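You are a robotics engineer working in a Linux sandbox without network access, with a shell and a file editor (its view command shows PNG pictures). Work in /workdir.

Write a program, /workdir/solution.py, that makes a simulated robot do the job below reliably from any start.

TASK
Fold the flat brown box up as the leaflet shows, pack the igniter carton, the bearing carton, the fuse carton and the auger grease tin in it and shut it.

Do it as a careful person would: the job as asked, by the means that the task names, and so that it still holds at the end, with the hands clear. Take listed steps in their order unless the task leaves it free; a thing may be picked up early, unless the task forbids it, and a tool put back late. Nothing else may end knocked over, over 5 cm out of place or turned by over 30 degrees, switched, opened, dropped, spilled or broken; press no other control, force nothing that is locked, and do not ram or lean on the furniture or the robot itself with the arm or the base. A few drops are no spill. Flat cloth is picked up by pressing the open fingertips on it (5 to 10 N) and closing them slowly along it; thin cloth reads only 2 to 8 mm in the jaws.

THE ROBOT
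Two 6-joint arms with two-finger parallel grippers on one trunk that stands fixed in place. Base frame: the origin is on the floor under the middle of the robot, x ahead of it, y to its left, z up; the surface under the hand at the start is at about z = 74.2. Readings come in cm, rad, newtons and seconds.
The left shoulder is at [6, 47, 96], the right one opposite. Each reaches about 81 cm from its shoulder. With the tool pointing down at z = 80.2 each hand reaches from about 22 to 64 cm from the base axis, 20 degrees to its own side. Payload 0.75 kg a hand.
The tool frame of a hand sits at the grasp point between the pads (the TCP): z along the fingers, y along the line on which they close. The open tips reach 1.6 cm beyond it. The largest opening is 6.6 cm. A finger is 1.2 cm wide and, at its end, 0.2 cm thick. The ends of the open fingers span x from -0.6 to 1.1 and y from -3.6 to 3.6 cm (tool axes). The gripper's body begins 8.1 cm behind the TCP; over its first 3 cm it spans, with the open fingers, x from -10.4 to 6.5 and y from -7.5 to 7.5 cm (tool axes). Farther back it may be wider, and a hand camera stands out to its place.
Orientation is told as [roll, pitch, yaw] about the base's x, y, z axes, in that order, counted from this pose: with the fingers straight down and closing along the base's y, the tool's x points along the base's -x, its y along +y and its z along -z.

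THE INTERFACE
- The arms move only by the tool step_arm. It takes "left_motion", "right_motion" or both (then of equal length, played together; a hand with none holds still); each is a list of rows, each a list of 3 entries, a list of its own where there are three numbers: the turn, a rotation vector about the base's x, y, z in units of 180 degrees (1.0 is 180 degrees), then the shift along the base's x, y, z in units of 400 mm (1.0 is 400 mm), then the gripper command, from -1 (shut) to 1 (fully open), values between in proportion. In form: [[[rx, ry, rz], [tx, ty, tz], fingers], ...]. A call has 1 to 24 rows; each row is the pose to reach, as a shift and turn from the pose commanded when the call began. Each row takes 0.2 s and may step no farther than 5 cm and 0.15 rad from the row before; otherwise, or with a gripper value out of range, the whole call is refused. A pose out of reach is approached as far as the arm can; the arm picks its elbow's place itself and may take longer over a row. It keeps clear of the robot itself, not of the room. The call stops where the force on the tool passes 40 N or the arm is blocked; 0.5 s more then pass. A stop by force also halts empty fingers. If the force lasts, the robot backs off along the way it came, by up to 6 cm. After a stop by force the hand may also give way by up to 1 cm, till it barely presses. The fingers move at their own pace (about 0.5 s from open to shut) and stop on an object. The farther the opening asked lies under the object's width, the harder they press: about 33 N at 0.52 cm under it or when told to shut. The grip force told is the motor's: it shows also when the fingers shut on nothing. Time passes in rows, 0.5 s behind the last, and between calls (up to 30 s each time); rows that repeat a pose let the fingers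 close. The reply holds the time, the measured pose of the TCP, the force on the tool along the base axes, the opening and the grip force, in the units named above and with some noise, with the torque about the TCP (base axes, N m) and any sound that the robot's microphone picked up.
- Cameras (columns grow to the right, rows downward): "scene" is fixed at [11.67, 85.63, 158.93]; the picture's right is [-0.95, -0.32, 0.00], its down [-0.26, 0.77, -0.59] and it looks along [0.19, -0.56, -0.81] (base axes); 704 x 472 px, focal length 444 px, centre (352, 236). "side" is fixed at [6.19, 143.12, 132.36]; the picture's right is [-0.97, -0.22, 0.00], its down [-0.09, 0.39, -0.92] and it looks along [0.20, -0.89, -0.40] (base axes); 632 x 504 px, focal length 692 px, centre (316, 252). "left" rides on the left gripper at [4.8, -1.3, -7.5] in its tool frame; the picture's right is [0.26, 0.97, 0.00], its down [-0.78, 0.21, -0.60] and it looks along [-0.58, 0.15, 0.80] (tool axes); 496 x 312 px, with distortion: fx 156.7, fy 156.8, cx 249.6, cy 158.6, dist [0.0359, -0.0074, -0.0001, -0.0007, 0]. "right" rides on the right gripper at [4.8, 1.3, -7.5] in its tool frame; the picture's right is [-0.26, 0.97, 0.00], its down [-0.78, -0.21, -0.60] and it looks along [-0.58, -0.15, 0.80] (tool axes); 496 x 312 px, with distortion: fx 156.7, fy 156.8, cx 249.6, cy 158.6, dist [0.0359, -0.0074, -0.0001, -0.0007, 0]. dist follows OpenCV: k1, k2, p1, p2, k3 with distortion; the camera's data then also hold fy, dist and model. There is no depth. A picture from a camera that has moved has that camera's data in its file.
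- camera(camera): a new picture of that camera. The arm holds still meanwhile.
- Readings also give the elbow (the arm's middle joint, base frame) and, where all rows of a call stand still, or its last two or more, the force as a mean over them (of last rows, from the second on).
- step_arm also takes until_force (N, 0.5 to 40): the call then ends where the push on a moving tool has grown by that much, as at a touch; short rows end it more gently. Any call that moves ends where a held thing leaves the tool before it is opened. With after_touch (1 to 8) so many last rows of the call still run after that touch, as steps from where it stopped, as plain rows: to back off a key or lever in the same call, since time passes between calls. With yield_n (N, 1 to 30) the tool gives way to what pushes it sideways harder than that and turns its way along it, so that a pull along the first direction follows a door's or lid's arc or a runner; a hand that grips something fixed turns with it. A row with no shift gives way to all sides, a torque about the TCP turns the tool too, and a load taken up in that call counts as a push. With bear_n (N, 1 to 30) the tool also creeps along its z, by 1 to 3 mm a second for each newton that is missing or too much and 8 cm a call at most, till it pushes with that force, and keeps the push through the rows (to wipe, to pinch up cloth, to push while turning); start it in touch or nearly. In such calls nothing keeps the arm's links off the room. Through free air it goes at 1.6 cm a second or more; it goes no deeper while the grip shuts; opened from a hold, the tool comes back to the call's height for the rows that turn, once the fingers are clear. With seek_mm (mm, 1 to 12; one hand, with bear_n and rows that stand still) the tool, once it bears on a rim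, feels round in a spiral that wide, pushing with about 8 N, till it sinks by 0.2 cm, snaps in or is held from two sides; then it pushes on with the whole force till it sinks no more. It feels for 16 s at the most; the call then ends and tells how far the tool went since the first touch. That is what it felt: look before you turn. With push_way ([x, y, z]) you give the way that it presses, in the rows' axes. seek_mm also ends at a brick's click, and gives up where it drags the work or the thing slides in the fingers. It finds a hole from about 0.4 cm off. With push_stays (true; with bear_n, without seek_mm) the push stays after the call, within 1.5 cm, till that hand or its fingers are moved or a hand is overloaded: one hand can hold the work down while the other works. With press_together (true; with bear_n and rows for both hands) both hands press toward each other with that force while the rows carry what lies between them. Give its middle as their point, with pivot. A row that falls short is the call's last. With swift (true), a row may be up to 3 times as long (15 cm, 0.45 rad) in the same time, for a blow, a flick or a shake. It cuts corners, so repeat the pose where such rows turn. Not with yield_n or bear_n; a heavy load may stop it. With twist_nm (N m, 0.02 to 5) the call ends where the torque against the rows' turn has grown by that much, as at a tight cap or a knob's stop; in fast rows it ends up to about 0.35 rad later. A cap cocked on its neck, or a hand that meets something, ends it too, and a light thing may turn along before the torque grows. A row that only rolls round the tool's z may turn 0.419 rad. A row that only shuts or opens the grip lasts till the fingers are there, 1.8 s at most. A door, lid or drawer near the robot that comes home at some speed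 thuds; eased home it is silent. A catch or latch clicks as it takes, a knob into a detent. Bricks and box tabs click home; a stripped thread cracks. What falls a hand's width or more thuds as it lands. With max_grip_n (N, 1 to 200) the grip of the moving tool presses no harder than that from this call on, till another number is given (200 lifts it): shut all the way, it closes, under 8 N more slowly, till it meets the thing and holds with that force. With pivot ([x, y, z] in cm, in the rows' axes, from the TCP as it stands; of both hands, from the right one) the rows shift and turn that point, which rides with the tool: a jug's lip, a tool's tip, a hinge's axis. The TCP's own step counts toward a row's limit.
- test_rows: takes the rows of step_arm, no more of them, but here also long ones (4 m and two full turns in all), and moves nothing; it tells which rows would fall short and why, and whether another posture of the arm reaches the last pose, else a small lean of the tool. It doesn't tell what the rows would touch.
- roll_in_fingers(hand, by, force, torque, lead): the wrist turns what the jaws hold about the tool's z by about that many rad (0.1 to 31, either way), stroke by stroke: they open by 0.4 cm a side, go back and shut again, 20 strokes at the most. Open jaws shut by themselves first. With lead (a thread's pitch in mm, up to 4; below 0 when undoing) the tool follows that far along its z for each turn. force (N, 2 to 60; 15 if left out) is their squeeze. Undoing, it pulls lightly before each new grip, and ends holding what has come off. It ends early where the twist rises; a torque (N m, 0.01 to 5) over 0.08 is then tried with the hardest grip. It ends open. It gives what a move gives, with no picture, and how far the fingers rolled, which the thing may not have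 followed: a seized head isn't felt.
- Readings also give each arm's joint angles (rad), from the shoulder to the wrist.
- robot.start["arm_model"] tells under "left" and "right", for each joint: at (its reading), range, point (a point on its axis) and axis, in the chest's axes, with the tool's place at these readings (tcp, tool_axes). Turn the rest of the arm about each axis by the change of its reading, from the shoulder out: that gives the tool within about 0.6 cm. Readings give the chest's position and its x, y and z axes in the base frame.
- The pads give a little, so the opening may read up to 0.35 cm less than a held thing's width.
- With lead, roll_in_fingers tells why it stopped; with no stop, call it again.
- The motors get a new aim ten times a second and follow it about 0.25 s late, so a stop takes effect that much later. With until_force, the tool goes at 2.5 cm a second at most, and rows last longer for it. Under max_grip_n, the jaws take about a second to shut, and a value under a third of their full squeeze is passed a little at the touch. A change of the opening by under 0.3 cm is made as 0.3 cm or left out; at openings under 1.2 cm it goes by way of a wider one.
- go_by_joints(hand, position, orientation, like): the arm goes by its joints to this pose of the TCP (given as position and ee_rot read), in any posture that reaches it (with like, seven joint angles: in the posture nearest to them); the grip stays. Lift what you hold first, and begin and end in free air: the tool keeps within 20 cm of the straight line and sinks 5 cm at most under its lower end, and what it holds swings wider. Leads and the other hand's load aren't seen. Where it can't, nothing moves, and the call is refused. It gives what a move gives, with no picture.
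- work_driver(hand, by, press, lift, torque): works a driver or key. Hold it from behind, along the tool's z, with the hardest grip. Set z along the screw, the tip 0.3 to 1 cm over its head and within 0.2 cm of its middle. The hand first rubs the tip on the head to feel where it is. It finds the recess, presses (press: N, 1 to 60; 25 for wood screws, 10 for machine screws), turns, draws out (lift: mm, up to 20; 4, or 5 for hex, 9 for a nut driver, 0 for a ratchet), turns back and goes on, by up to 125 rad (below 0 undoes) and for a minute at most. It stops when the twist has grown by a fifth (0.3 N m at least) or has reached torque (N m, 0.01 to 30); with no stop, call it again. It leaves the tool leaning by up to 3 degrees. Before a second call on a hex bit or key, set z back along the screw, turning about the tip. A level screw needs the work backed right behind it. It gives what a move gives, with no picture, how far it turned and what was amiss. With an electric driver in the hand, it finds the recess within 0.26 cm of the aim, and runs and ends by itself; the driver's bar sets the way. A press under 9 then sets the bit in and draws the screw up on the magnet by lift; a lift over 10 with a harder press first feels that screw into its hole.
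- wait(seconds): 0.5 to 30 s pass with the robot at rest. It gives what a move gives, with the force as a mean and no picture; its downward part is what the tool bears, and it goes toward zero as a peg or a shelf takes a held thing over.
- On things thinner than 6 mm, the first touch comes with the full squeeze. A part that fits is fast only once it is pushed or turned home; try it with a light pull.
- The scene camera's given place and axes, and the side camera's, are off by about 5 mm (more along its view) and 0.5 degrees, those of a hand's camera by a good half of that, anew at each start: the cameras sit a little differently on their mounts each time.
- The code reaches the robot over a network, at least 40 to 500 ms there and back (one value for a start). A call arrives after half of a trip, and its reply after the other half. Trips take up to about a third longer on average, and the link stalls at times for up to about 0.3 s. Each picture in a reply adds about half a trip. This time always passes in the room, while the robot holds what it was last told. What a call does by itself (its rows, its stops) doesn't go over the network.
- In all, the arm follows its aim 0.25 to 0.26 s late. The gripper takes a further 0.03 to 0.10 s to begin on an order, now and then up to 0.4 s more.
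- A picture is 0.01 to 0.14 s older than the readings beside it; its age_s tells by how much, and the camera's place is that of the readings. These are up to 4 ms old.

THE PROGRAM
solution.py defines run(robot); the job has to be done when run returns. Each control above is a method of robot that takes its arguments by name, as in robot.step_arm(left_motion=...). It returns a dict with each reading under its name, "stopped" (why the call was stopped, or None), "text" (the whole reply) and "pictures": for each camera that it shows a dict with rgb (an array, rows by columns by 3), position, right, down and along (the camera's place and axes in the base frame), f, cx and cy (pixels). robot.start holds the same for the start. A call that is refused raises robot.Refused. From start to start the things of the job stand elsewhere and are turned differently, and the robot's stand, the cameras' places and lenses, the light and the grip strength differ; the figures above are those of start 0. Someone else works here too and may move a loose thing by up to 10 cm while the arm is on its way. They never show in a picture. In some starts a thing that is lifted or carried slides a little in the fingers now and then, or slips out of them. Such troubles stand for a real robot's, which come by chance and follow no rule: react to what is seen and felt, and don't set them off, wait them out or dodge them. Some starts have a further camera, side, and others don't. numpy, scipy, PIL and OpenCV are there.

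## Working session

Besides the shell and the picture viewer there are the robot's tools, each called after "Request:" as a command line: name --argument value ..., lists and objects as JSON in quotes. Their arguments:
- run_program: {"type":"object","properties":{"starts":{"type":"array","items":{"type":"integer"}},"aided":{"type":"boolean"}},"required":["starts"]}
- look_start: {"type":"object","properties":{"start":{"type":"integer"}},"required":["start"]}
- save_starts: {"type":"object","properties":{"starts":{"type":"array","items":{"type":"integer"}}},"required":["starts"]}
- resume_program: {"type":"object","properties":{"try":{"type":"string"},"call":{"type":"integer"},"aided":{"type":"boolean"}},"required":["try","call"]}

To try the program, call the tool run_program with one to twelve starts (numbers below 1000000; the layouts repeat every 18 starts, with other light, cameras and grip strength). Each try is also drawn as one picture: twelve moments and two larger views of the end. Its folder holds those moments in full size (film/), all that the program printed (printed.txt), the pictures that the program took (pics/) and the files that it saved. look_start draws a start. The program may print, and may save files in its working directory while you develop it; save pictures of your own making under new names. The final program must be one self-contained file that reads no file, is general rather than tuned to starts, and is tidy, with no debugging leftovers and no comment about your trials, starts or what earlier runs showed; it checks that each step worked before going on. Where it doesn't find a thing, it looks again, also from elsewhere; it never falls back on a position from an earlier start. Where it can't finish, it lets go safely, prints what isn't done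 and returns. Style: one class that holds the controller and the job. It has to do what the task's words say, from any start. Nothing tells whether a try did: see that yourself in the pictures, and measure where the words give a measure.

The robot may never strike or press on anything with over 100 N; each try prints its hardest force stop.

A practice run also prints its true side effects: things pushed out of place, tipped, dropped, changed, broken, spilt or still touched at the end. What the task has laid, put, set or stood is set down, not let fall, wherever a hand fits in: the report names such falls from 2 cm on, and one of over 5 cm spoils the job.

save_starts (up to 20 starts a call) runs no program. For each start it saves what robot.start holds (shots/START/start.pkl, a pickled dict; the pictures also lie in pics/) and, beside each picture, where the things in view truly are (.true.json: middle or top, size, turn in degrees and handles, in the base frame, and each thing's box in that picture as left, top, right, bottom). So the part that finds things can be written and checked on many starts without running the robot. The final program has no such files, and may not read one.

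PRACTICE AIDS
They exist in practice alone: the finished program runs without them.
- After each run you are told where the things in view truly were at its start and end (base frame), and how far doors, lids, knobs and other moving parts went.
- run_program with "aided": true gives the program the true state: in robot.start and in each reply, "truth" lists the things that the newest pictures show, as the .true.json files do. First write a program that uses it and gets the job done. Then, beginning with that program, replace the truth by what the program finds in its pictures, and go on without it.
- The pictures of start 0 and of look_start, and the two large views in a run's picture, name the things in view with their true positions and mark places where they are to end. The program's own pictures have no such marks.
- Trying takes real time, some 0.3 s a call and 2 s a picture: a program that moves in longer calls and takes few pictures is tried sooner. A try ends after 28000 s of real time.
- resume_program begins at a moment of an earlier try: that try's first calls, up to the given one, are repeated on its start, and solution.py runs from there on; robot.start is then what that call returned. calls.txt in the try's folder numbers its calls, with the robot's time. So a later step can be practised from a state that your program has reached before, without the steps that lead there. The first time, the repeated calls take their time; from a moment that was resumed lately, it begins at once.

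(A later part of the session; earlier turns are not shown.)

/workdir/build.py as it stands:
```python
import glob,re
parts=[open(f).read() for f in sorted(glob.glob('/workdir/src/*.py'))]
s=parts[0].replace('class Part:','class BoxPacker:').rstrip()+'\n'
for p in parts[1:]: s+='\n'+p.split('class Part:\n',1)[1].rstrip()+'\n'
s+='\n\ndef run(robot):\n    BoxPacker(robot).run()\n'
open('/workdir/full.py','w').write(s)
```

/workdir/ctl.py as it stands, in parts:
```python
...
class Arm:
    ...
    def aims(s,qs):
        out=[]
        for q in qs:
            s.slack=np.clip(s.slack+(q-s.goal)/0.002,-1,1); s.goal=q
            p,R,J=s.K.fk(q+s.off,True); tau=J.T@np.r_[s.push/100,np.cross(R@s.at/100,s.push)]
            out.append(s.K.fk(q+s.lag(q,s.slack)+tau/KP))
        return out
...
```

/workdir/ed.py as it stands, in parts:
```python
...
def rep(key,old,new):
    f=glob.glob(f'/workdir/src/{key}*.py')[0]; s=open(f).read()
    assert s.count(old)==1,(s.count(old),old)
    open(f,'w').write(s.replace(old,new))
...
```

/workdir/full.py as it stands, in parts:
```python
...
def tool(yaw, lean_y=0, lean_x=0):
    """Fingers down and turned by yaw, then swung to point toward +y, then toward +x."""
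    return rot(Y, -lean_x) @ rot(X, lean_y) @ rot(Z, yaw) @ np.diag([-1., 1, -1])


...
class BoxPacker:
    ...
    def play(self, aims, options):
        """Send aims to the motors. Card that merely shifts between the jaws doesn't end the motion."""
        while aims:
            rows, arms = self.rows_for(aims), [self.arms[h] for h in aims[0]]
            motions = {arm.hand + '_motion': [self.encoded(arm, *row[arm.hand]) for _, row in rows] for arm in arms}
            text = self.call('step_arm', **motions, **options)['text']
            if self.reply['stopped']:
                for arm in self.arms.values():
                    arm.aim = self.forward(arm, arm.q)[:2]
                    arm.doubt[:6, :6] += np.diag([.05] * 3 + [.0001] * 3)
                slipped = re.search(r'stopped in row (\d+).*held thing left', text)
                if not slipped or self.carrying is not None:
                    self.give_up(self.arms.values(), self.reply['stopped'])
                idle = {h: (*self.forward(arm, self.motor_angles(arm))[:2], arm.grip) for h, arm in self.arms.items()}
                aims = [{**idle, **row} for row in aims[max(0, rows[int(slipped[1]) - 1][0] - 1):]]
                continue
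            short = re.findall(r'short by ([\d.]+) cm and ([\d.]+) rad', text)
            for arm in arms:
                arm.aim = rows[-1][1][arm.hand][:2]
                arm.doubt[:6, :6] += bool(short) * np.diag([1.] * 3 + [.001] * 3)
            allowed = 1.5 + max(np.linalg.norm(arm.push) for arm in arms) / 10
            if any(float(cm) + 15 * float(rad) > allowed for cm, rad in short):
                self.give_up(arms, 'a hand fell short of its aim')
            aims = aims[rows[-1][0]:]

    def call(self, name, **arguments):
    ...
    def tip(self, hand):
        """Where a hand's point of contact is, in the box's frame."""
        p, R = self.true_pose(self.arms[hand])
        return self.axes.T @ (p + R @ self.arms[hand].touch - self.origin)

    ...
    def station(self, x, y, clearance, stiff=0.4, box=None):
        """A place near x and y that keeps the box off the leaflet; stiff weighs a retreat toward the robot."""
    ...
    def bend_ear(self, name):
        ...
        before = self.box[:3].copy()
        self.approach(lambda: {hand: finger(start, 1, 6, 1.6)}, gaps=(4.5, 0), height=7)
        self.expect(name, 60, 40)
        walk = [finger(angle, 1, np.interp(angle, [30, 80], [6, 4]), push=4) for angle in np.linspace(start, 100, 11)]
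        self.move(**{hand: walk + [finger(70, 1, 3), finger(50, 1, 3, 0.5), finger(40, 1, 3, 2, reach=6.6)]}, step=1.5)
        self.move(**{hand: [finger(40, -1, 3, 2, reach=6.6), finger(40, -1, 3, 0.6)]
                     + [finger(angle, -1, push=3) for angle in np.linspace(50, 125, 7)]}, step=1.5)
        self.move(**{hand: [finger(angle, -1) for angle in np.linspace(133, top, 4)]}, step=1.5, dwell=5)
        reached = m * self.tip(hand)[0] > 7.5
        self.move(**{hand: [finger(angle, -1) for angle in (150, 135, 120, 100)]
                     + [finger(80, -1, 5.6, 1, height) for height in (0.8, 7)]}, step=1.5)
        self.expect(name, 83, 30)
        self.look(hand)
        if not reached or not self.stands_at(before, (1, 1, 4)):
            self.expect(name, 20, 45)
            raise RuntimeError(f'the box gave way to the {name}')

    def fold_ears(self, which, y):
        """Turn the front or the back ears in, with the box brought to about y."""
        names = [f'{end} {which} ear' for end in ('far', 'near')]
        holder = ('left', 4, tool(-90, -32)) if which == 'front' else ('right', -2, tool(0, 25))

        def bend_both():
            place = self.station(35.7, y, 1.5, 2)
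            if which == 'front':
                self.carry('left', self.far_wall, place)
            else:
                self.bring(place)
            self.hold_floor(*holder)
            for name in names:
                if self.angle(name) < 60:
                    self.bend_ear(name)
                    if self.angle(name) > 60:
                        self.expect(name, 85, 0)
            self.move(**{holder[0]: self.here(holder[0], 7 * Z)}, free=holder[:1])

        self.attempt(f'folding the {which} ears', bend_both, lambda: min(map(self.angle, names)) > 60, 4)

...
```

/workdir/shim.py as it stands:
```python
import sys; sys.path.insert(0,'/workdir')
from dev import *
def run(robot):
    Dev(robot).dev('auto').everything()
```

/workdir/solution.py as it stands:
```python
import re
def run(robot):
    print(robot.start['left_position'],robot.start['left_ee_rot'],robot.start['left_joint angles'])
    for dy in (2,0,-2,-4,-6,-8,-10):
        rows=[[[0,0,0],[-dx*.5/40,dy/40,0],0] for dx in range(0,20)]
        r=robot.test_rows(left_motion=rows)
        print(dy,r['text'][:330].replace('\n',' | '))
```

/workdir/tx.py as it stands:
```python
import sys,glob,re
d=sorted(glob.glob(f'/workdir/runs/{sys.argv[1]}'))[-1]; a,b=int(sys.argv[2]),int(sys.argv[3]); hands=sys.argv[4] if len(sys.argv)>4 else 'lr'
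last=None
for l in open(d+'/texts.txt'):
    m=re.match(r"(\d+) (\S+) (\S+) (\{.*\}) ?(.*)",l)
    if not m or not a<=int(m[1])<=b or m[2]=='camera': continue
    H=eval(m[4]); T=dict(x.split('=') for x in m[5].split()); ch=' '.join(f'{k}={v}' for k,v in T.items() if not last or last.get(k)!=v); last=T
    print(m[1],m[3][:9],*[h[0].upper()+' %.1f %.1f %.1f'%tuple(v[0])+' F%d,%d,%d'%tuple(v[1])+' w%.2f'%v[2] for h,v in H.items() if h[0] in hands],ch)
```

```bash
cd /workdir; python3 - <<'E'
from ed import *
rep('1',"""            short = re.findall(r'short by ([\\d.]+) cm and ([\\d.]+) rad', text)
""","""            short = re.findall(r'short by ([\\d.]+) cm and ([\\d.]+) rad', text)
            cut_off = re.search(r'row (\\d+): the arm would meet', text)
            rows = rows[:int(cut_off[1])] if cut_off else rows
""")
rep('1',"            aims = aims[rows[-1][0]:]\n","            aims = aims[max(1, rows[-1][0]):]\n")
rep('5',"        reached = m * self.tip(hand)[0] > 7.5\n","        reached = m * self.tip(hand)[0] > 7.5 and e * self.tip(hand)[1] < 7.5\n")
rep('5','''        """Turn the front or the back ears in, with the box brought to about y."""
''','''        """Turn the front or the back ears in, with the box at about y; each new try gives the hand more room."""
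''')
rep('5',"""if which == 'front' else ('right', -2, tool(0, 25))

        def bend_both():
            place = self.station(35.7, y, 1.5, 2)
""","""if which == 'front' else ('right', -2, tool(0, 25))
        distances = [36, 37.7, 37.2, 36]

        def bend_both():
            place = self.station(distances.pop(), y, 1.5, 2)
""")
E
python3 build.py; grep -n "def station" -A3 full.py | head; cat src/2_sight.py
```

```text
1213:    def station(self, x, y, clearance, stiff=0.4, box=None):
1214-        """A place near x and y that keeps the box off the leaflet; stiff weighs a retreat toward the robot."""
1215-        points = self.shape(np.r_[0, 0, 0, (self.box if box is None else box)[3:]])[0]
1216-        points = points[(points[:, 0] > 9) & (points[:, 2] < TABLE + 1)][::3]
class Part:
    # ---------------------------------------------------------------- cameras
    def new_camera(self, name, picture):
        """A camera's mount, and which of the errors to be measured are its own and its arm's."""
        arm = self.arms.get(name)
        p, R = self.forward(arm, arm.q)[:2] if arm else (np.zeros(3), np.eye(3))
        u, _, vt = np.linalg.svd(np.column_stack([picture[k] for k in ('right', 'down', 'along')]))
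        doubt = np.r_[[.7] * 3, np.radians([.6] * 3)]
        if arm:
            doubt = np.r_[doubt / 2, [.15] * 3, np.radians([1.5, 1, 1, 3, 2, 3])]
        first = sum(len(camera.doubt) for camera in self.cameras.values())
        return SimpleNamespace(name=name, arm=arm, place=R.T @ (picture['position'] - p), axes=R.T @ u @ vt,
                               doubt=doubt, errors=first + np.arange(len(doubt)), gains=np.ones(3))

    def balance(self, name, picture):
        """Take a camera's colour cast out, by the blue of the table."""
        view = self.new_view(name, picture)
        rgb = self.from_above(view, view.rgb, (45, 8), 24, 0, 0.5)[0]
        tones = np.log(rgb[rgb.max(2) > 70] + 8)
        if len(tones) > 300:
            warmth = tones[:, 0] - tones[:, 2]
            table = np.median((tones - tones[:, 1:2])[warmth < np.percentile(warmth, 4) + 0.12], 0)
            view.camera.gains = np.exp(np.clip(TABLE_TONE - table, -0.1, 0.1))

    def new_view(self, name, picture):
        """A picture without distortion. Its sign is 1 on card, -1 off it and 0 where that can't be told."""
        K = np.array([[picture['f'], 0, picture['cx'] - .5],
                      [0, picture.get('fy', picture['f']), picture['cy'] - .5], Z])
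        camera = self.cameras[name]
        rgb = (picture['rgb'] * camera.gains).astype(np.float32)
        if 'dist' in picture:
            rgb = cv2.undistort(rgb, K, np.array(picture['dist'], float))
        rgb = cv2.GaussianBlur(rgb, (0, 0), 0.8)
        red, green, blue = np.log(rgb + 8).transpose(2, 0, 1)
        a, b, light = red - green, green - blue, rgb.max(2)
        card = (light > 40) & (b > 0.13) & (b < 0.8) & (a > 0.03) & (a < b + 0.1)
        other = ~card & (a + b < 0.2) & (light > np.where(a + b < -0.12, 45, 85))
        view = SimpleNamespace(camera=camera, q=camera.arm.q if camera.arm else None, K=K, rgb=rgb, nudge=np.zeros(6),
                               warmth=rgb[..., 0] - rgb[..., 2], sign=card.astype(np.float32) - other)
        for arm in () if camera.arm else self.arms.values():
            p, R = self.true_pose(arm)
            joints = [arm.points[1], arm.elbow, p - 20 * R[:, 2], p - 13 * R[:, 2]]
            links = np.vstack([np.linspace(a, b, 15) for a, b in zip(joints, joints[1:])])
            for pixel, depth in zip(*self.project(view, links)):
                if depth > 15:
                    cv2.circle(view.sign, pixel.astype(int).tolist(), int(4.2 * K[0, 0] / depth), 0, -1)
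        return view

    def views(self, *names):
        """New pictures from the named cameras, or from all."""
        return [self.new_view(name, self.call('camera', camera=name)['pictures'][name])
                for name in names or self.cameras]

    def view_pose(self, view, change=0):
        """Where a picture was taken from, with the measured errors taken into account."""
        camera, error = view.camera, self.errors[view.camera.errors] + change
        p, R = camera.place + error[:3], turn(error[3:6]) @ camera.axes
        if camera.arm:
            P, Q, _ = self.forward(camera.arm, view.q + error[9:])
            p, R = P + error[6:9] + Q @ p, Q @ R
        return p + R @ view.nudge[:3], R @ turn(view.nudge[3:])

    def project(self, view, points, pose=None):
        """The pixels and depths of points in the room."""
        p, R = pose or self.view_pose(view)
        seen = (points - p) @ R @ view.K.T
        return seen[..., :2] / np.maximum(seen[..., 2:], 0.5), seen[..., 2]

    def from_above(self, view, image, centre, half, height, cell):
        """What a picture shows on a level square about centre, and where each cell of it is."""
        steps = np.arange(-half, half + cell / 2, cell)
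        x, y = np.meshgrid(centre[0] + steps, centre[1] + steps)
        pixels, depth = self.project(view, np.dstack([x, y, np.full_like(x, TABLE + height)]))
        pixels[depth < 1] = -9
        return cv2.remap(image, pixels.astype(np.float32), None, cv2.INTER_LINEAR), np.dstack([x, y])

    # ---------------------------------------------------------------- the box's model
    @property
    def origin(self):
        return vec(*self.box[:2], TABLE)

    @property
    def axes(self):
        return rot(Z, self.box[2])

    def angle(self, name):
        return self.box[STATE.index(name)]

    def expect(self, name, value, doubt):
        """Tell the next fit where a crease should be by now; no doubt means that it is fixed."""
        self.box[STATE.index(name)], self.doubt[STATE.index(name)] = value, doubt

    def outline(self, corners):
        """Points along a panel's edges: u, v, the edge's direction and whether it is clear of the corners."""
        points = []
        for a, b in zip(corners, np.roll(corners, -1, 0)):
            steps = np.linspace(0, 1, int(np.linalg.norm(b - a) / 0.55) + 2)[:-1]
            points += [(*(a + s * (b - a)), *unit(b - a), s > 0) for s in steps]
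        return np.array(points)

    def shape(self, box):
        """Where the edge points of all panels are in the room, and their panels' axes."""
        frames = {'floor': (rot(Z, box[2]), vec(box[0], box[1], TABLE + CARD / 2))}
        for (name, parent, crease, way, _), angle in zip(PANELS[1:], box[3:]):
            (R, t), Q, crease = frames[parent], rot(vec(way[1], -way[0], 0), angle), vec(*crease, 0)
            frames[name] = R @ Q, t + R @ (crease - Q @ crease)
        R, t = (np.array(part)[self.owner] for part in zip(*frames.values()))
        return t + R[:, :, 0] * self.plain[:, :1] + R[:, :, 1] * self.plain[:, 1:2], R

    def silhouette(self, view, points, R, pose=None):
        pixels, depth = self.project(view, points[:, None] + vec(-.5, .5)[:, None] * CARD * R[:, None, :, 2], pose)
        mask = np.zeros(view.sign.shape, np.uint8)
        pixels, ahead = np.round(pixels * 4).astype(np.int32), depth.min(1) > 0.5
        for i in range(len(PANELS)):
            corners = pixels[ahead & (self.owner == i)].reshape(-1, 2)
            if len(corners):
                cv2.fillConvexPoly(mask, cv2.convexHull(corners), 1, shift=2)
        return mask

    def edges(self, view, points, R, reach):
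        """Match the model's silhouette to card edges within reach pixels.

        Gives the matched points' numbers, their offsets to the card's face, and slopes whose product with
        a point in the camera's axes is its distance from its edge in pixels. Notes in the view which points
        the picture bears out (1) or gainsays (-1)."""
        pose = self.view_pose(view)
        along = R[:, :, 0] * self.plain[:, 2:3] + R[:, :, 1] * self.plain[:, 3:4]
        out = np.cross(along, points - pose[0])
        out *= np.sign(np.sum(out * np.cross(along, R[:, :, 2]), 1))[:, None]
        face = CARD / 2 * np.sign(np.sum(out * R[:, :, 2], 1))[:, None] * R[:, :, 2]
        pixels, depth = self.project(view, points + face, pose)
        normal = (out @ pose[1])[:, :2]
        normal /= np.linalg.norm(normal, axis=1, keepdims=True) + 1e-9

        def profile(image, steps, border=0):
            at = (pixels[:, None] + steps[:, None] * normal[:, None]).astype(np.float32)
            return cv2.remap(image, at, None, cv2.INTER_LINEAR, borderValue=border)

        covered = profile(self.silhouette(view, points, R, pose), vec(-4, 2, 4, 6), 1)
        exposed = covered[:, 1:].max(1) == 0
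        exposed &= (depth > 3) & (self.plain[:, 4] > 0)
        steps = np.arange(-reach - 4, reach + 4.1, 0.5)
        warmth, sign = profile(view.warmth, steps), profile(view.sign, steps)
        within, beyond = profile(view.sign, vec(-3, 3)).T
        verdict = np.where(within * beyond < -0.8, np.sign(within), -1. * (within * beyond > 0.8))
        view.verdict = exposed * covered[:, 0] * verdict
        ray = points - pose[0]
        behind = pose[0][0] + ray[:, 0] * (pose[0][2] - TABLE) / np.maximum(-ray[:, 2], 1)
        view.verdict[(behind < self.table_edge + 1.5) & (beyond > 0)] = 0
        drop = warmth[:, 7:-9] - warmth[:, 9:-7]
        peak = np.zeros(drop.shape, bool)
        peak[:, 1:-1] = (drop[:, 1:-1] >= drop[:, :-2]) & (drop[:, 1:-1] > drop[:, 2:])
        peak &= (sign[:, 3:-13] > .9) & (sign[:, 14:-2] < -.9) & (sign[:, 16:] < -.9)
        score = drop * peak / (1 + (steps[8:-8] / reach) ** 2)
        which = np.flatnonzero(exposed & (score.max(1) > 3))
        best = score[which].argmax(1)
        before, top, after = (drop[which, best + k] for k in (-1, 0, 1))
        offset = steps[8:-8][best] + (before - after) / (before - 2 * top + after) / 4 - 0.15
        found = pixels[which] + offset[:, None] * normal[which]
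        lines = np.column_stack([normal[which], -np.sum(normal[which] * found, 1)])
        return which, face[which], lines @ view.K / depth[which, None]

    def adjust(self, views, expected, reaches, tune):
        """Fit the box's state, and with tune the cameras' and arms' errors too, to the edges in views."""
        free = np.flatnonzero(self.doubt)
        tuned = slice(len(free), len(free) + len(self.errors))
        firmness = block_diag(np.diag(self.doubt[free] ** -2), np.linalg.inv(self.error_doubt),
                              *[np.diag(np.r_[[.06] * 3, [.002] * 3] ** -2)] * len(views))
        prior = np.r_[expected[free], self.errors, np.zeros(6 * len(views))]
        for reach in reaches:
            points, R = self.shape(self.box)
            moves = np.array([self.shape(self.box + .01 * e)[0] - points for e in np.eye(len(STATE))[free]]) / .01
            rows, gaps = [], []
            for i, view in enumerate(views):
                which, face, slopes = self.edges(view, points, R, reach)
                p, Q = self.view_pose(view)
                seen = (points[which] + face - p) @ Q
                J, twist = np.zeros((len(which), len(prior))), -np.hstack([slopes, np.cross(seen, slopes)])
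                J[:, :len(free)] = np.sum(moves[:, which] * (slopes @ Q.T), 2).T
                for k, change in zip(view.camera.errors, 1e-4 * np.eye(len(view.camera.errors))) if tune else ():
                    moved, turned = self.view_pose(view, change)
                    J[:, tuned.start + k] = twist @ np.r_[(moved - p) @ Q, rotvec(Q.T @ turned)] / 1e-4
                J[:, tuned.stop + 6 * i:][:, :6] = twist
                rows.append(J)
                gaps.append(np.sum(slopes * seen, 1))
            J, gap = np.vstack(rows), np.concatenate(gaps)
            now = np.concatenate([self.box[free], self.errors] + [view.nudge for view in views])
            step = np.zeros(len(now))
            for scale in reach / vec(2, 4, 6, 6):
                weight = 0.25 / (scale ** 2 + (gap + J @ step) ** 2)
                spread = np.linalg.inv((J.T * weight) @ J + firmness)
                step = -spread @ (J.T @ (weight * gap) + firmness @ (now - prior))
            now += step
            self.box[free], self.errors = now[:len(free)], now[tuned]
            for view, nudge in zip(views, now[tuned.stop:].reshape(-1, 6)):
                view.nudge = nudge
        self.doubt[free] = np.sqrt(np.diag(spread))[:len(free)]
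        self.set_errors(self.errors, (spread + spread.T)[tuned, tuned] / 2)

    def set_errors(self, errors, doubt):
        self.errors, self.error_doubt = errors, doubt
        for hand, arm in self.arms.items():
            arm.shift, arm.offset = np.split(errors[self.cameras[hand].errors[6:]], [3])

    def slide_into_place(self, views, expected):
        """Search about a state in coarse steps for the silhouette that covers most card and least else."""
        poses = [self.view_pose(view) for view in views]
        free = np.flatnonzero(self.doubt > np.r_[.7, .7, [3] * (len(STATE) - 2)])

        def rated(box):
            points, R = self.shape(box)
            cover = sum(cv2.sumElems(v.sign * self.silhouette(v, points, R, pose))[0] for v, pose in zip(views, poses))
            surprise = np.sum(((box - expected)[free] / self.doubt[free]) ** 2)
            return SimpleNamespace(worth=cover - 40 * surprise, box=box, expected=expected)

        ways = list(np.diag(self.doubt)[free])
        for a, b in (('back', 'lid'), ('front', 'inner')):
            if STATE.index(a) in free and STATE.index(b) in free:
                ways.append(self.doubt[STATE.index(a)] * (np.equal(STATE, a) - 1.25 * np.equal(STATE, b)))
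        best = rated(expected.copy())
        for size in (1, 1, .5, .5, .25, .25, .12, .12):
            for way in ways:
                nearby = [rated(best.box + size * k * way) for k in (-2, -1, 1, 2)]
                best = max([best] + nearby, key=lambda state: state.worth)
        return best

    def borne_out(self, views):
        """The share of the silhouette that the pictures confirm."""
        verdicts = np.array([view.verdict for view in views])
        return np.sum(verdicts > 0) / (np.sum(verdicts != 0) + 3)

    def fit(self, views, tune=False):
        """Bring the box's state up to date. It may be as expected or as last seen, and it may have been moved."""
        expected, doubt, errors = self.box.copy(), self.doubt.copy(), (self.errors, self.error_doubt)
        doubt[3:] = np.where(doubt[3:] > 0, np.hypot(doubt[3:], 2), 0)
        unchanged = np.where((doubt > 3) & (np.abs(self.last_seen - expected) > 15), self.last_seen, expected)
        unchanged[:3] = expected[:3]
        for off in (vec(1, 1, 3), vec(5, 5, 12)):
            self.doubt = np.r_[np.maximum(doubt[:3], off), doubt[3:]]
            best = self.slide_into_place(views, expected)
            if np.any(unchanged != expected):
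                other = self.slide_into_place(views, unchanged)
                best = other if other.worth > best.worth + 60 else best
            self.box = best.box
            self.adjust(views, best.expected, (12, 8, 5, 3, 3), tune)
            if self.borne_out(views) > 0.7:
                self.last_seen = self.box.copy()
                return True
            self.set_errors(*errors)
            for view in views:
                view.nudge = np.zeros(6)
        self.box, self.doubt = expected, doubt
        return False

    def find_blank(self, views):
        """Search the whole table for the flat blank, and take a first measure of the arms' errors on it."""
        signs, places = zip(*(self.from_above(view, view.sign, (40, 20), 60, CARD, 1.) for view in views))
        best, errors = (-np.inf,), (self.errors, self.error_doubt)
        for yaw in range(-180, 180, 4):
            pattern = np.zeros((81, 81), np.float32)
            for panel in PANELS:
                cv2.fillPoly(pattern, [np.round(np.array(panel[4]) @ rot(Z, yaw)[:2, :2].T + 40).astype(np.int32)], 1)
            pattern = 1.5 * pattern - 0.5 * cv2.dilate(pattern, np.ones((7, 7)))
            scores = cv2.filter2D(sum(signs), -1, pattern, borderType=cv2.BORDER_CONSTANT)
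            _, score, _, (column, row) = cv2.minMaxLoc(scores)
            best = max(best, (score, *places[0][row, column], yaw))
        self.box[:3], self.doubt[:3] = best[1:], (4, 4, 8)
        self.adjust(views, self.box.copy(), (26, 22, 18, 14, 10, 7, 5, 3, 3), True)
        if self.borne_out(views) > 0.7:
            return True
        self.set_errors(*errors)
        return False

    # ---------------------------------------------------------------- seeing the goods and the table
    def may_lie_at(self, name, x, y):
        """Whether a place is near enough to work at, and not taken by another thing."""
        return x < 70 and all(inside(other, [(x, y)])[0] < 0 for other in self.neighbours(name))

    def sightings(self, view, name, centre, half, rise):
        """Misfit, x, y and yaw of the tin's green lid or bright bottom, or of a label with its carton's colour."""
        height, size, cell = GOODS[name][2], GOODS[name][3:], 0.12
        rgb, places = self.from_above(view, view.rgb, centre, half, rise + height, cell)
        red, green, blue = rgb.transpose(2, 0, 1) + 8
        image = green - np.maximum(red, blue) if name == TIN else rgb.min(2)
        image = cv2.morphologyEx(image, cv2.MORPH_CLOSE, np.ones((5, 5)))
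        masks = [(image > level, 1.1) for level in (range(12, 70, 6) if name == TIN else range(90, 250, 10))]
        if name != TIN:
            tint = {IGNITER: red / green, BEARING: blue / red, FUSE: green / blue}[name]
            masks += [((tint < level) & (green > 30), 0.9) for level in np.geomspace(1.08, 1.55, 12)]
        elif name in self.upside_down:
            masks += [(rgb.min(2) > level, 0.4) for level in range(150, 250, 10)]

        def is_label(middle, sides, yaw):
            boxes = (cv2.boxPoints((middle, np.add(sides, margin / cell), yaw)) for margin in (0.36, -0.6))
            rim, label = (tuple(ring(box, 12).round().astype(int).clip(0, len(rgb) - 1).T[::-1]) for box in boxes)
            (r, g, b), white = np.median(rgb[rim], 0), np.median(rgb[label], 0)
            hue = {IGNITER: r > 1.12 * g, BEARING: b > max(1.04 * r, g), FUSE: g > 1.1 * b and 0.8 * g < r < 1.3 * g}
            return (hue[name] and max(r, g, b) > 55 and white.min() > max(90, 0.7 * white.max(), min(r, g, b) + 10)
                    and np.percentile(tint[rim], 60) > 1.04 * np.median(tint[label]))

        for mask, most in masks:
            for contour in cv2.findContours(mask.astype(np.uint8), cv2.RETR_LIST, cv2.CHAIN_APPROX_NONE)[0]:
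                middle, sides, yaw = cv2.minAreaRect(contour)
                if min(sides) * cell < 1.5:
                    continue
                full = (cv2.contourArea(contour) + cv2.contourArea(cv2.convexHull(contour))) / 2 / np.prod(sides)
                misfit = np.abs(np.sort(sides)[::-1] * cell - size).sum()
                misfit += 4 * abs(full - (0.785 if name == TIN else 0.95))
                if misfit < most and (name == TIN or is_label(middle, sides, yaw)):
                    yield (misfit, *(places[0, 0] + cell * np.array(middle)), yaw + 90 * (sides[1] > sides[0]))

    def bodies(self, view, name, centre, half, rise, height):
        """Misfit, x, y and yaw of a thing told by its colour alone, that rests so as to be of this height."""
        (hue, spread, least), size, cell = COLOURS[name], list(GOODS[name][:3]), 0.12
        size.remove(height)
        rgb, places = self.from_above(view, view.rgb, centre, half, rise + height, cell)
        h, s, v = cv2.cvtColor(rgb + 8, cv2.COLOR_RGB2HSV).transpose(2, 0, 1)
        mask = (np.abs((h - hue + 180) % 360 - 180) < spread) & (s > least) & (v > 50)
        eye = self.view_pose(view)[0]
        for contour in cv2.findContours(mask.astype(np.uint8), cv2.RETR_EXTERNAL, cv2.CHAIN_APPROX_SIMPLE)[0]:
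            middle, sides, yaw = cv2.minAreaRect(contour)
            middle, yaw = places[0, 0] + cell * np.array(middle), yaw + 90 * (sides[1] > sides[0])
            axes, excess = rot(Z, yaw)[:2, :2], np.sort(sides)[::-1] * cell - size
            flanks = (eye[:2] - middle) @ axes * height / (eye[2] - TABLE)
            shown = np.clip(excess, 0, np.abs(flanks))
            if inside(self.table, [middle])[0] > 0 and self.may_lie_at(name, *middle):
                yield (np.abs(excess - shown).sum(), *(middle - axes @ (np.sign(flanks) * shown / 2)), yaw)

    def find_body(self, views, name, centre, half):
        """Misfit, x, y, yaw and height of a thing on whichever face it rests, or None."""
        found = [(*body, height) for view in views for height in set(GOODS[name][:3])
                 for body in self.bodies(view, name, centre, half, 0, height) if body[0] < 4]
        return np.array(min(found)) if found else None

    def find_good(self, views, name, centre, half, rise=0.):
        """Where a thing lies flat (x, y, yaw) by the view that shows it best, or None."""
        found = []
        for view in views:
            seen = list(self.sightings(view, name, centre, half, rise))
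            if not seen and name in self.upside_down:
                seen = [body for body in self.bodies(view, name, centre, half, rise, GOODS[name][2]) if body[0] < 1.2]
            found += [(misfit + np.linalg.norm(self.view_pose(view)[0] - (x, y, TABLE)) / 40, x, y, yaw)
                      for misfit, x, y, yaw in seen if self.may_lie_at(name, x, y)]
        return np.array(min(found)[1:]) if found else None

    def map_table(self, views):
        """Note the outlines of the table's top and of the leaflet's foot."""
        top, paper = 0, 0
        for view in views:
            rgb, places = self.from_above(view, view.rgb, (45, 0), 60, 0, 0.5)
            red, green, blue = rgb.transpose(2, 0, 1)
            top += 1 * ((blue > 1.08 * red) & (blue > 1.02 * green) & (blue > 60))
            paper += 1 * ((red > 0.97 * blue) & (red < 1.3 * blue) & (red > 120))

        def hull(mask):
            mask = cv2.morphologyEx(mask.astype(np.uint8), cv2.MORPH_OPEN, np.ones((7, 7)))
            contours = cv2.findContours(mask, cv2.RETR_EXTERNAL, cv2.CHAIN_APPROX_SIMPLE)[0]
            column, row = cv2.convexHull(max(contours, key=cv2.contourArea, default=np.int32([[[-1, -1]]])))[:, 0].T
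            return places[row, column].astype(np.float32)

        self.table = hull(top > 1)
        self.table_edge = self.table[:, 0].min()
        self.leaflet = hull((paper > top) & (places[..., 0] > 42) & (places[..., 1] > -20) & (places[..., 1] < 55))
```

```bash
cd /workdir; cp shim.py solution.py; python3 dry.py 4 r12 | tail -3; grep -n "TROUBLE\|>>" runs/097_start159/log.txt | cut -c1-260; python3 tx.py 097_start159 314 322
```

```text
  > beari [ 51. -25.   0.] -> [5.9 3.7 0. ] right (0, 12, 0)
== pack calls 389 pics 244 clock 749 r j2<52 j3>59 j5>30 j4<17 j6<68 l j2<-10 j3>109 j5>72 j4<25 j6<15
== shut calls 407 pics 255 clock 793 l j2<34 j3>89 j5>30 j4<79 j6<140 r j2<31 j3>64 j5>28 j4<94 j6<56
3:   >> UNLIKE 40 auger grease tin [26.74 -9.26 90.  ] [33.9, -15.6, 75.3]
4:   >> MISS 40 auger grease tin z79.0 [26.74 -9.26 90.  ] None [33.9, -15.6, 75.3]
22:   >> 319 heard: click, click
23:   >> 320 stopped in row 3 (left hand): the force on the tool passed its limit at 40 N (the readings are from after the stop); the commanded pose is now the measured one
24:TROUBLE 320 stopped in row 3 (left hand): the force on the tool passed its limit at 40 N (the readings ['close_front:1552', 'click_tabs:1537', 'move:341', 'play:66', 'play:384'] x=34.8 y=7.3 FW=89.5 WT=80.2 IW=98.8 fS=89.9 fFE=89.6 fBE=-11.8 nS=90 nFE=89.6 
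35:   >> 452 stopped in row 3 (left hand): the held thing left the tool; the commanded pose is now the measured one
36:   >> 453 stopped in row 2 (left hand): the held thing left the tool; the commanded pose is now the measured one
37:   >> 455 stopped in row 3 (left hand): the held thing left the tool; the commanded pose is now the measured one
41:   >> 509 stopped in row 4 (left hand): the held thing left the tool; the commanded pose is now the measured one
42:   >> 511 stopped in row 3 (left hand): the held thing left the tool; the commanded pose is now the measured one
48:   >> 572 stopped in row 6 (right hand): the held thing left the tool; the commanded pose is now the measured one
49:TROUBLE 572 stopped in row 6 (right hand): the held thing left the tool; the commanded pose is now the ['<lambda>:1203', 'put_in:1197', 'transfer:1112', 'approach:428', 'travel:422', 'move:341', 'play:66', 'play:384'] x=33.7 y=-4.3 yaw=-4 FW=89.5 WT=80.2 IW
314 play L 0.2 4.0 0.2 F2,-1,19 w0.00 R -0.3 -6.7 0.8 F-1,2,5 w2.64 x=34.9 y=7.5 FW=88.7 WT=96.9 IW=62.1 fS=90.1 fFE=89.5 fBE=-11.8 nS=90.1 nFE=89.5 nBE=-15.3
315 play L 0.1 3.9 0.2 F2,-5,15 w0.00 R -0.4 -7.5 0.8 F3,12,-1 w2.07 x=34.8 y=7.3 FW=88.6 WT=85.1 IW=79.3 fS=90
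316 play L 0.1 3.9 0.1 F1,-2,20 w0.00 R -0.5 -8.2 0.8 F3,9,-7 w1.19 FW=89.6 WT=69.9 IW=106 fFE=89.6 nFE=89.6
317 play L 0.1 3.9 0.1 F0,-3,24 w0.00 R -0.4 -8.3 0.9 F0,4,-9 w0.84 FW=90 WT=70.5 IW=110 fS=89.9 nS=90
318 play L 0.1 3.9 0.2 F0,-2,24 w0.00 R -0.4 -8.4 0.9 F1,4,-10 w0.88 
319 play L 0.0 3.9 0.1 F2,-4,21 w0.00 R -0.4 -8.4 0.6 F-2,1,13 w0.90 FW=89.6 WT=80.6 IW=99.8
320 play L 0.1 3.9 0.2 F1,0,0 w0.00 R -0.2 -8.5 0.8 F1,2,0 w2.60 FW=89.5 WT=80.2 IW=98.8
321 play L 0.2 3.7 1.0 F1,-1,-3 w1.50 R -0.2 -8.5 0.7 F0,1,1 w2.60 
322 play L 0.2 3.7 1.0 F1,-2,-3 w1.50 R -0.0 -8.2 2.1 F-1,0,-2 w4.09 
```

Request:
resume_program --try "097_start156" --call 352 --aided true

```text
start 156: the program ran to its end; ended at 1102 s after 313 calls; force stops 0; side effects: none; picture: runs/100_start156/film.png
truly, at the start (base frame, cm): flat brown box middle [40.1, 10.2, 74.3], turned 23.0 degrees; igniter carton middle [37.2, -23.3, 75.3], turned -79.0 degrees; flat brown box inside top [40.0, 10.4, 74.5], turned 23.0 degrees; bearing carton middle [52.7, -25.2, 75.2], turned -90.0 degrees; fuse carton middle [48.3, -16.1, 75.2], turned 92.0 degrees; auger grease tin middle [49.2, -38.7, 75.3], turned -178.0 degrees; flat brown box left side middle [28.5, 5.3, 74.3], turned to 0.0 degrees (shut 90.0, open 0.0); flat brown box front wall middle [44.6, -0.4, 74.3], turned to -0.0 degrees (shut 90.0, open 0.0); flat brown box left front ear middle [33.1, -5.5, 74.3], turned to -0.0 degrees (shut 90.0, open 0.0); flat brown box wall top middle [45.7, -3.0, 74.3], turned to -0.0 degrees (shut 90.0, open 0.0); flat brown box back wall middle [35.5, 20.9, 74.3], turned to -0.0 degrees (shut 90.0, open 0.0); flat brown box left back ear middle [23.9, 15.9, 74.3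], turned to 0.0 degrees (shut 90.0, open 0.0); flat brown box inner wall middle [46.8, -5.5, 74.3], turned to -0.0 degrees (shut 90.0, open 0.0); flat brown box right side middle [51.7, 15.2, 74.3], turned to 0.0 degrees (shut 90.0, open 0.0); flat brown box right front ear middle [56.3, 4.4, 74.3], turned to -0.0 degrees (shut 90.0, open 0.0); flat brown box right back ear middle [47.1, 25.8, 74.3], turned to 0.0 degrees (shut 90.0, open 0.0)
truly, at the end (base frame, cm): flat brown box inside top [34.2, -4.5, 74.5], turned -4.0 degrees; flat brown box wall top middle [33.6, -13.5, 79.3], turned to 86.4 degrees (shut 90.0, open 0.0); flat brown box front wall middle [33.6, -13.8, 76.8], turned to 89.4 degrees (shut 90.0, open 0.0); flat brown box inner wall middle [33.6, -13.1, 76.9], turned to 92.8 degrees (shut 90.0, open 0.0); flat brown box lid flap middle [33.6, -12.6, 76.6], turned to 85.1 degrees (shut 90.0, open 0.0); flat brown box back wall middle [34.8, 4.6, 76.8], turned to 87.6 degrees (shut 90.0, open 0.0); flat brown box lid middle [34.2, -3.9, 78.9], turned to 94.6 degrees (shut 90.0, open 0.0); flat brown box left side middle [24.1, -3.9, 76.8], turned to 91.1 degrees (shut 90.0, open 0.0); flat brown box right side middle [44.3, -5.3, 76.8], turned to 90.2 degrees (shut 90.0, open 0.0); box leaflet middle [73.3, 3.8, 87.5], turned -88.0 degrees
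truly, parts that move: flat brown box left side turns from 90 (shut) to 0 (open) degrees: 0 at the start, 0 to 91.2 on the way, 91.1 at the end; flat brown box front wall turns from 90 (shut) to 0 (open) degrees: -0 at the start, -0 to 90 on the way, 89.4 at the end; flat brown box left front ear turns from 90 (shut) to 0 (open) degrees: -0 at the start, -0 to 89.6 on the way, 89.6 at the end; flat brown box wall top turns from 90 (shut) to 0 (open) degrees: -0 at the start, -0 to 91.4 on the way, 86.4 at the end; flat brown box back wall turns from 90 (shut) to 0 (open) degrees: -0 at the start, -0.3 to 90.5 on the way, 87.6 at the end; flat brown box left back ear turns from 90 (shut) to 0 (open) degrees: 0 at the start, -25.1 to 164.7 on the way, 90 at the end; flat brown box inner wall turns from 90 (shut) to 0 (open) degrees: -0 at the start, -0 to 93.3 on the way, 92.8 at the end; flat brown box right side turns from 90 (shut) to 0 (open) degrees: 0 at the start, 0 to 90.3 on the way, 90.2 at the end
```

```bash
cd /workdir; cat runs/100_start156/log.txt | cut -c1-230 | head -20
```

```text
resume ('097_start156', 352) 0.0020000000000000018
#366 carry 36.0 0.9 0.1 e[-0.3 -0.2  0.9] q=1.00 FW=90 WT=82(90) IW=98(89) fS=90 fFE=90 fBE=-12 nS=90 nFE=90 nBE=-24
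#387 bend_ear 35.8 1.0 0.5 e[-0.4 -0.1  0.5] q=1.00 fBE=86
#401 bend_ear 35.9 0.9 0.0 e[-0.5 -0.1  0.8] q=0.99 nBE=83~30(89)
== back_ears saved 402 clock 688.2 real 103
#406 approach 35.9 0.7 -0.3 e[-0.2  0.1  0.5] q=0.99
#430 raise_lid 35.7 0.0 -1.6 e[-0.4 -0.1  0.6] q=0.99 BW=36 L=10
== lid_up saved 430 clock None real 166
#444 carry 37.5 2.2 10.6 e[-0.3 -0.1  0.7] q=0.99
   >> 460 stopped in row 11 (left hand): the held thing left the tool; the commanded pose is now the measured one
#468 bend_wing 37.3 2.1 11.0 e[-0.4 -0.1  0.8] q=0.99 fW=57
#485 press_wing 36.9 2.2 12.9 e[-0.5 -0.1  0.9] q=0.99 fW=94
#499 carry 35.3 2.4 -11.9 e[-0.4 -0.2  0.9] q=0.99
#510 approach 35.6 2.5 -11.7 e[-0.1 -0.2  0.6] q=0.95
#522 bend_wing 35.4 2.2 -12.4 e[-0.3 -0.3  0.7] q=0.98 nW=60
   >> 530 stopped in row 4 (left hand): the held thing left the tool; the commanded pose is now the measured one
   >> 532 stopped in row 3 (left hand): the held thing left the tool; the commanded pose is now the measured one
#541 press_wing 35.1 1.9 -13.6 e[-0.4 -0.4  0.6] q=0.98 BW=31 nW=95
#556 bend_flap 35.2 1.8 -13.9 e[-0.3 -0.4  0.9] q=0.98 BW=27 LF=60
== wings saved 556 clock None real 408
```

```bash
cd /workdir; python3 build.py; awk 'length>120' full.py; cp full.py solution.py; python3 -m pyflakes solution.py 2>&1 | head; rm -rf src_101; cp -r src src_101; grep -n "open(\|pickle\|truth" solution.py
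```

```text
python3.13: No module named pyflakes
```

Request:
run_program --starts '[163,164,165,166,167,168,170,171,172,173,174,175]'

```text
start 163: the program ran to its end; ended at 975 s after 613 calls; force stops 0; side effects: none; picture: runs/101_start163/film.png
truly, at the start (base frame, cm): flat brown box middle [43.3, 11.5, 74.3], turned 9.0 degrees; igniter carton middle [39.8, -28.2, 75.3], turned 156.0 degrees; flat brown box inside top [43.2, 11.7, 74.5], turned 9.0 degrees; bearing carton middle [59.5, -22.8, 75.2], turned 119.0 degrees; fuse carton middle [44.1, -19.2, 75.2], turned -176.0 degrees; auger grease tin middle [36.7, -40.7, 75.3], turned -98.0 degrees; flat brown box left side middle [30.8, 9.5, 74.3], turned to 0.0 degrees (shut 90.0, open 0.0); flat brown box left front ear middle [32.8, -2.1, 74.3], turned to -0.0 degrees (shut 90.0, open 0.0); flat brown box front wall middle [45.2, 0.1, 74.3], turned to -0.0 degrees (shut 90.0, open 0.0); flat brown box wall top middle [45.6, -2.7, 74.3], turned to -0.0 degrees (shut 90.0, open 0.0); flat brown box left back ear middle [28.9, 20.9, 74.3], turned to 0.0 degrees (shut 90.0, open 0.0); flat brown box inner wall middle [46.1, -5.4, 74.3], turned to 0.0 degrees (shut 90.0, open 0.0); flat brown box back wall middle [41.3, 23.0, 74.3], turned to -0.0 degrees (shut 90.0, open 0.0); flat brown box right side middle [55.7, 13.6, 74.3], turned to 0.0 degrees (shut 90.0, open 0.0); flat brown box right front ear middle [57.6, 2.0, 74.3], turned to -0.0 degrees (shut 90.0, open 0.0); flat brown box right back ear middle [53.8, 25.0, 74.3], turned to 0.0 degrees (shut 90.0, open 0.0)
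truly, at the end (base frame, cm): flat brown box middle [33.9, -4.4, 74.3], turned -4.0 degrees; flat brown box inside top [33.9, -4.3, 74.5], turned -4.0 degrees; flat brown box wall top middle [33.4, -13.3, 79.3], turned to 85.1 degrees (shut 90.0, open 0.0); flat brown box front wall middle [33.3, -13.6, 76.8], turned to 89.4 degrees (shut 90.0, open 0.0); flat brown box inner wall middle [33.4, -12.9, 76.9], turned to 94.1 degrees (shut 90.0, open 0.0); flat brown box lid flap middle [33.4, -12.5, 76.6], turned to 85.1 degrees (shut 90.0, open 0.0); flat brown box back wall middle [34.5, 4.8, 76.8], turned to 87.6 degrees (shut 90.0, open 0.0); flat brown box lid middle [34.0, -3.7, 78.9], turned to 94.6 degrees (shut 90.0, open 0.0); flat brown box left lid wing middle [24.4, -3.4, 77.0], turned to 94.5 degrees (shut 90.0, open 0.0); flat brown box left side middle [23.8, -3.8, 76.8], turned to 90.8 degrees (shut 90.0, open 0.0); flat brown box right side middle [44.0, -5.1, 76.8], turned to 90.3 degrees (shut 90.0, open 0.0); box leaflet middle [76.7, 14.2, 87.5], turned -83.0 degrees
truly, parts that move: flat brown box left side turns from 90 (shut) to 0 (open) degrees: 0 at the start, 0 to 149.5 on the way, 90.8 at the end; flat brown box left front ear turns from 90 (shut) to 0 (open) degrees: -0 at the start, -40 to 157.5 on the way, 89.6 at the end; flat brown box front wall turns from 90 (shut) to 0 (open) degrees: -0 at the start, -0 to 90 on the way, 89.4 at the end; flat brown box wall top turns from 90 (shut) to 0 (open) degrees: -0 at the start, -0 to 97.5 on the way, 85.1 at the end; flat brown box left back ear turns from 90 (shut) to 0 (open) degrees: 0 at the start, -39.9 to 164.5 on the way, 89.5 at the end; flat brown box inner wall turns from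 90 (shut) to 0 (open) degrees: 0 at the start, 0 to 110 on the way, 94.1 at the end; flat brown box back wall turns from 90 (shut) to 0 (open) degrees: -0 at the start, -0.7 to 90.5 on the way, 87.6 at the end; flat brown box right side turns from 90 (shut) to 0 (open) degrees: 0 at the start, 0 to 146.7 on the way, 90.3 at the end
The box is folded, packed and shut.

start 164: the program ran to its end; ended at 1172 s after 656 calls; force stops 0; side effects: none; picture: runs/101_start164/film.png
truly, at the start (base frame, cm): flat brown box middle [34.2, 27.7, 74.3], turned 4.0 degrees; igniter carton middle [37.6, -15.4, 75.3], turned 122.0 degrees; flat brown box inside top [34.2, 27.9, 74.5], turned 4.0 degrees; bearing carton middle [24.6, -11.0, 75.2], turned -21.0 degrees; fuse carton middle [25.6, 0.9, 75.2], turned 69.0 degrees; auger grease tin middle [44.5, 2.8, 75.3], turned 21.0 degrees; flat brown box right side middle [46.8, 28.5, 74.3], turned to 0.0 degrees (shut 90.0, open 0.0); flat brown box right back ear middle [46.1, 40.0, 74.3], turned to 0.0 degrees (shut 90.0, open 0.0); box leaflet middle [60.0, 43.4, 87.5], turned -87.0 degrees; flat brown box back wall middle [33.5, 39.3, 74.3], turned to -0.0 degrees (shut 90.0, open 0.0); flat brown box right front ear middle [47.5, 16.7, 74.3], turned to -0.0 degrees (shut 90.0, open 0.0); flat brown box front wall middle [34.9, 16.1, 74.3], turned to -0.0 degrees (shut 90.0, open 0.0); flat brown box right lid wing middle [44.4, 51.4, 74.3], turned to 0.0 degrees (shut 90.0, open 0.0); flat brown box inner wall middle [35.3, 10.6, 74.3], turned to 0.0 degrees (shut 90.0, open 0.0); flat brown box wall top middle [35.1, 13.3, 74.3], turned to -0.0 degrees (shut 90.0, open 0.0); flat brown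 box lid middle [32.8, 50.4, 74.3], turned to 0.0 degrees (shut 90.0, open 0.0)
truly, at the end (base frame, cm): flat brown box middle [33.4, -5.6, 74.3], turned -4.0 degrees; flat brown box inside top [33.4, -5.4, 74.5], turned -4.0 degrees; flat brown box wall top middle [32.9, -14.4, 79.3], turned to 82.5 degrees (shut 90.0, open 0.0); flat brown box front wall middle [32.8, -14.8, 76.8], turned to 89.5 degrees (shut 90.0, open 0.0); flat brown box inner wall middle [32.9, -14.1, 76.9], turned to 96.6 degrees (shut 90.0, open 0.0); flat brown box lid flap middle [32.9, -13.6, 76.6], turned to 85.1 degrees (shut 90.0, open 0.0); flat brown box back wall middle [34.0, 3.6, 76.8], turned to 87.6 degrees (shut 90.0, open 0.0); flat brown box lid middle [33.4, -4.9, 78.9], turned to 94.6 degrees (shut 90.0, open 0.0); flat brown box left lid wing middle [23.9, -4.6, 77.0], turned to 94.6 degrees (shut 90.0, open 0.0); flat brown box left side middle [23.3, -5.0, 76.8], turned to 90.9 degrees (shut 90.0, open 0.0); flat brown box right lid wing middle [43.0, -5.7, 77.0], turned to 94.4 degrees (shut 90.0, open 0.0); flat brown box right side middle [43.5, -6.2, 76.8], turned to 89.9 degrees (shut 90.0, open 0.0)
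truly, parts that move: flat brown box right side turns from 90 (shut) to 0 (open) degrees: 0 at the start, 0 to 148.4 on the way, 89.9 at the end; flat brown box right back ear turns from 90 (shut) to 0 (open) degrees: 0 at the start, -35.1 to 165.4 on the way, 90 at the end; flat brown box back wall turns from 90 (shut) to 0 (open) degrees: -0 at the start, -0.3 to 90.5 on the way, 87.6 at the end; flat brown box right front ear turns from 90 (shut) to 0 (open) degrees: -0 at the start, -35.2 to 157.8 on the way, 89.6 at the end; flat brown box front wall turns from 90 (shut) to 0 (open) degrees: -0 at the start, -0 to 90 on the way, 89.5 at the end; flat brown box right lid wing turns from 90 (shut) to 0 (open) degrees: 0 at the start, 0 to 172 on the way, 94.4 at the end; flat brown box inner wall turns from 90 (shut) to 0 (open) degrees: 0 at the start, 0 to 110.7 on the way, 96.6 at the end; flat brown box wall top turns from 90 (shut) to 0 (open) degrees: -0 at the start, -0 to 97.3 on the way, 82.5 at the end
The box is folded, packed and shut.

start 165: the program ran to its end; ended at 962 s after 700 calls; force stops 1, the hardest at 40 N; side effects: none; picture: runs/101_start165/film.png
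truly, at the start (base frame, cm): flat brown box middle [33.9, 24.9, 74.3], turned -19.0 degrees; igniter carton middle [33.8, -7.4, 75.3], turned 100.0 degrees; flat brown box inside top [34.0, 25.0, 74.5], turned -19.0 degrees; bearing carton middle [23.4, -6.1, 75.2], turned -85.0 degrees; fuse carton middle [35.3, -20.1, 75.2], turned 176.0 degrees; auger grease tin middle [44.0, -5.2, 75.3], turned 112.0 degrees; flat brown box right side middle [45.8, 20.7, 74.3], turned to 0.0 degrees (shut 90.0, open 0.0); flat brown box front wall middle [30.1, 13.9, 74.3], turned to -0.0 degrees (shut 90.0, open 0.0); flat brown box right front ear middle [41.9, 9.6, 74.3], turned to -0.0 degrees (shut 90.0, open 0.0); flat brown box wall top middle [29.1, 11.3, 74.3], turned to -0.0 degrees (shut 90.0, open 0.0); flat brown box inner wall middle [28.2, 8.7, 74.3], turned to 0.0 degrees (shut 90.0, open 0.0); box leaflet middle [62.9, 17.9, 87.5], turned -101.0 degrees; flat brown box right back ear middle [49.7, 31.6, 74.3], turned to 0.0 degrees (shut 90.0, open 0.0); flat brown box back wall middle [37.8, 35.8, 74.3], turned to -0.0 degrees (shut 90.0, open 0.0); flat brown box left side middle [22.0, 29.1, 74.3], turned to 0.0 degrees (shut 90.0, open 0.0); flat brown box left front ear middle [18.1, 18.0, 74.3], turned to -0.0 degrees (shut 90.0, open 0.0)
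truly, at the end (base frame, cm): flat brown box inside top [33.8, -4.3, 74.5], turned -4.0 degrees; flat brown box wall top middle [33.2, -13.3, 79.3], turned to 79.5 degrees (shut 90.0, open 0.0); flat brown box inner wall middle [33.2, -13.0, 77.0], turned to 99.6 degrees (shut 90.0, open 0.0); flat brown box front wall middle [33.2, -13.7, 76.8], turned to 89.5 degrees (shut 90.0, open 0.0); flat brown box lid flap middle [33.3, -12.5, 76.6], turned to 85.1 degrees (shut 90.0, open 0.0); flat brown box back wall middle [34.4, 4.7, 76.8], turned to 87.6 degrees (shut 90.0, open 0.0); flat brown box lid middle [33.8, -3.8, 78.9], turned to 94.6 degrees (shut 90.0, open 0.0); flat brown box left side middle [23.7, -3.8, 76.8], turned to 90.2 degrees (shut 90.0, open 0.0); flat brown box right side middle [43.9, -5.2, 76.8], turned to 90.1 degrees (shut 90.0, open 0.0); box leaflet middle [63.0, 17.9, 87.5], turned -101.0 degrees
truly, parts that move: flat brown box right side turns from 90 (shut) to 0 (open) degrees: 0 at the start, 0 to 146.7 on the way, 90.1 at the end; flat brown box front wall turns from 90 (shut) to 0 (open) degrees: -0 at the start, -2.1 to 90 on the way, 89.5 at the end; flat brown box right front ear turns from 90 (shut) to 0 (open) degrees: -0 at the start, -27.9 to 158.5 on the way, 89.6 at the end; flat brown box wall top turns from 90 (shut) to 0 (open) degrees: -0 at the start, -0.1 to 97.5 on the way, 79.5 at the end; flat brown box inner wall turns from 90 (shut) to 0 (open) degrees: 0 at the start, 0 to 110.6 on the way, 99.6 at the end; flat brown box right back ear turns from 90 (shut) to 0 (open) degrees: 0 at the start, -27.9 to 162.3 on the way, 90 at the end; flat brown box back wall turns from 90 (shut) to 0 (open) degrees: -0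 at the start, -0.7 to 90.5 on the way, 87.6 at the end; flat brown box left side turns from 90 (shut) to 0 (open) degrees: 0 at the start, 0 to 148.8 on the way, 90.2 at the end
The box is folded, packed and shut.

start 166: the program ran to its end; ended at 1127 s after 612 calls; force stops 0; side effects: none; picture: runs/101_start166/film.png
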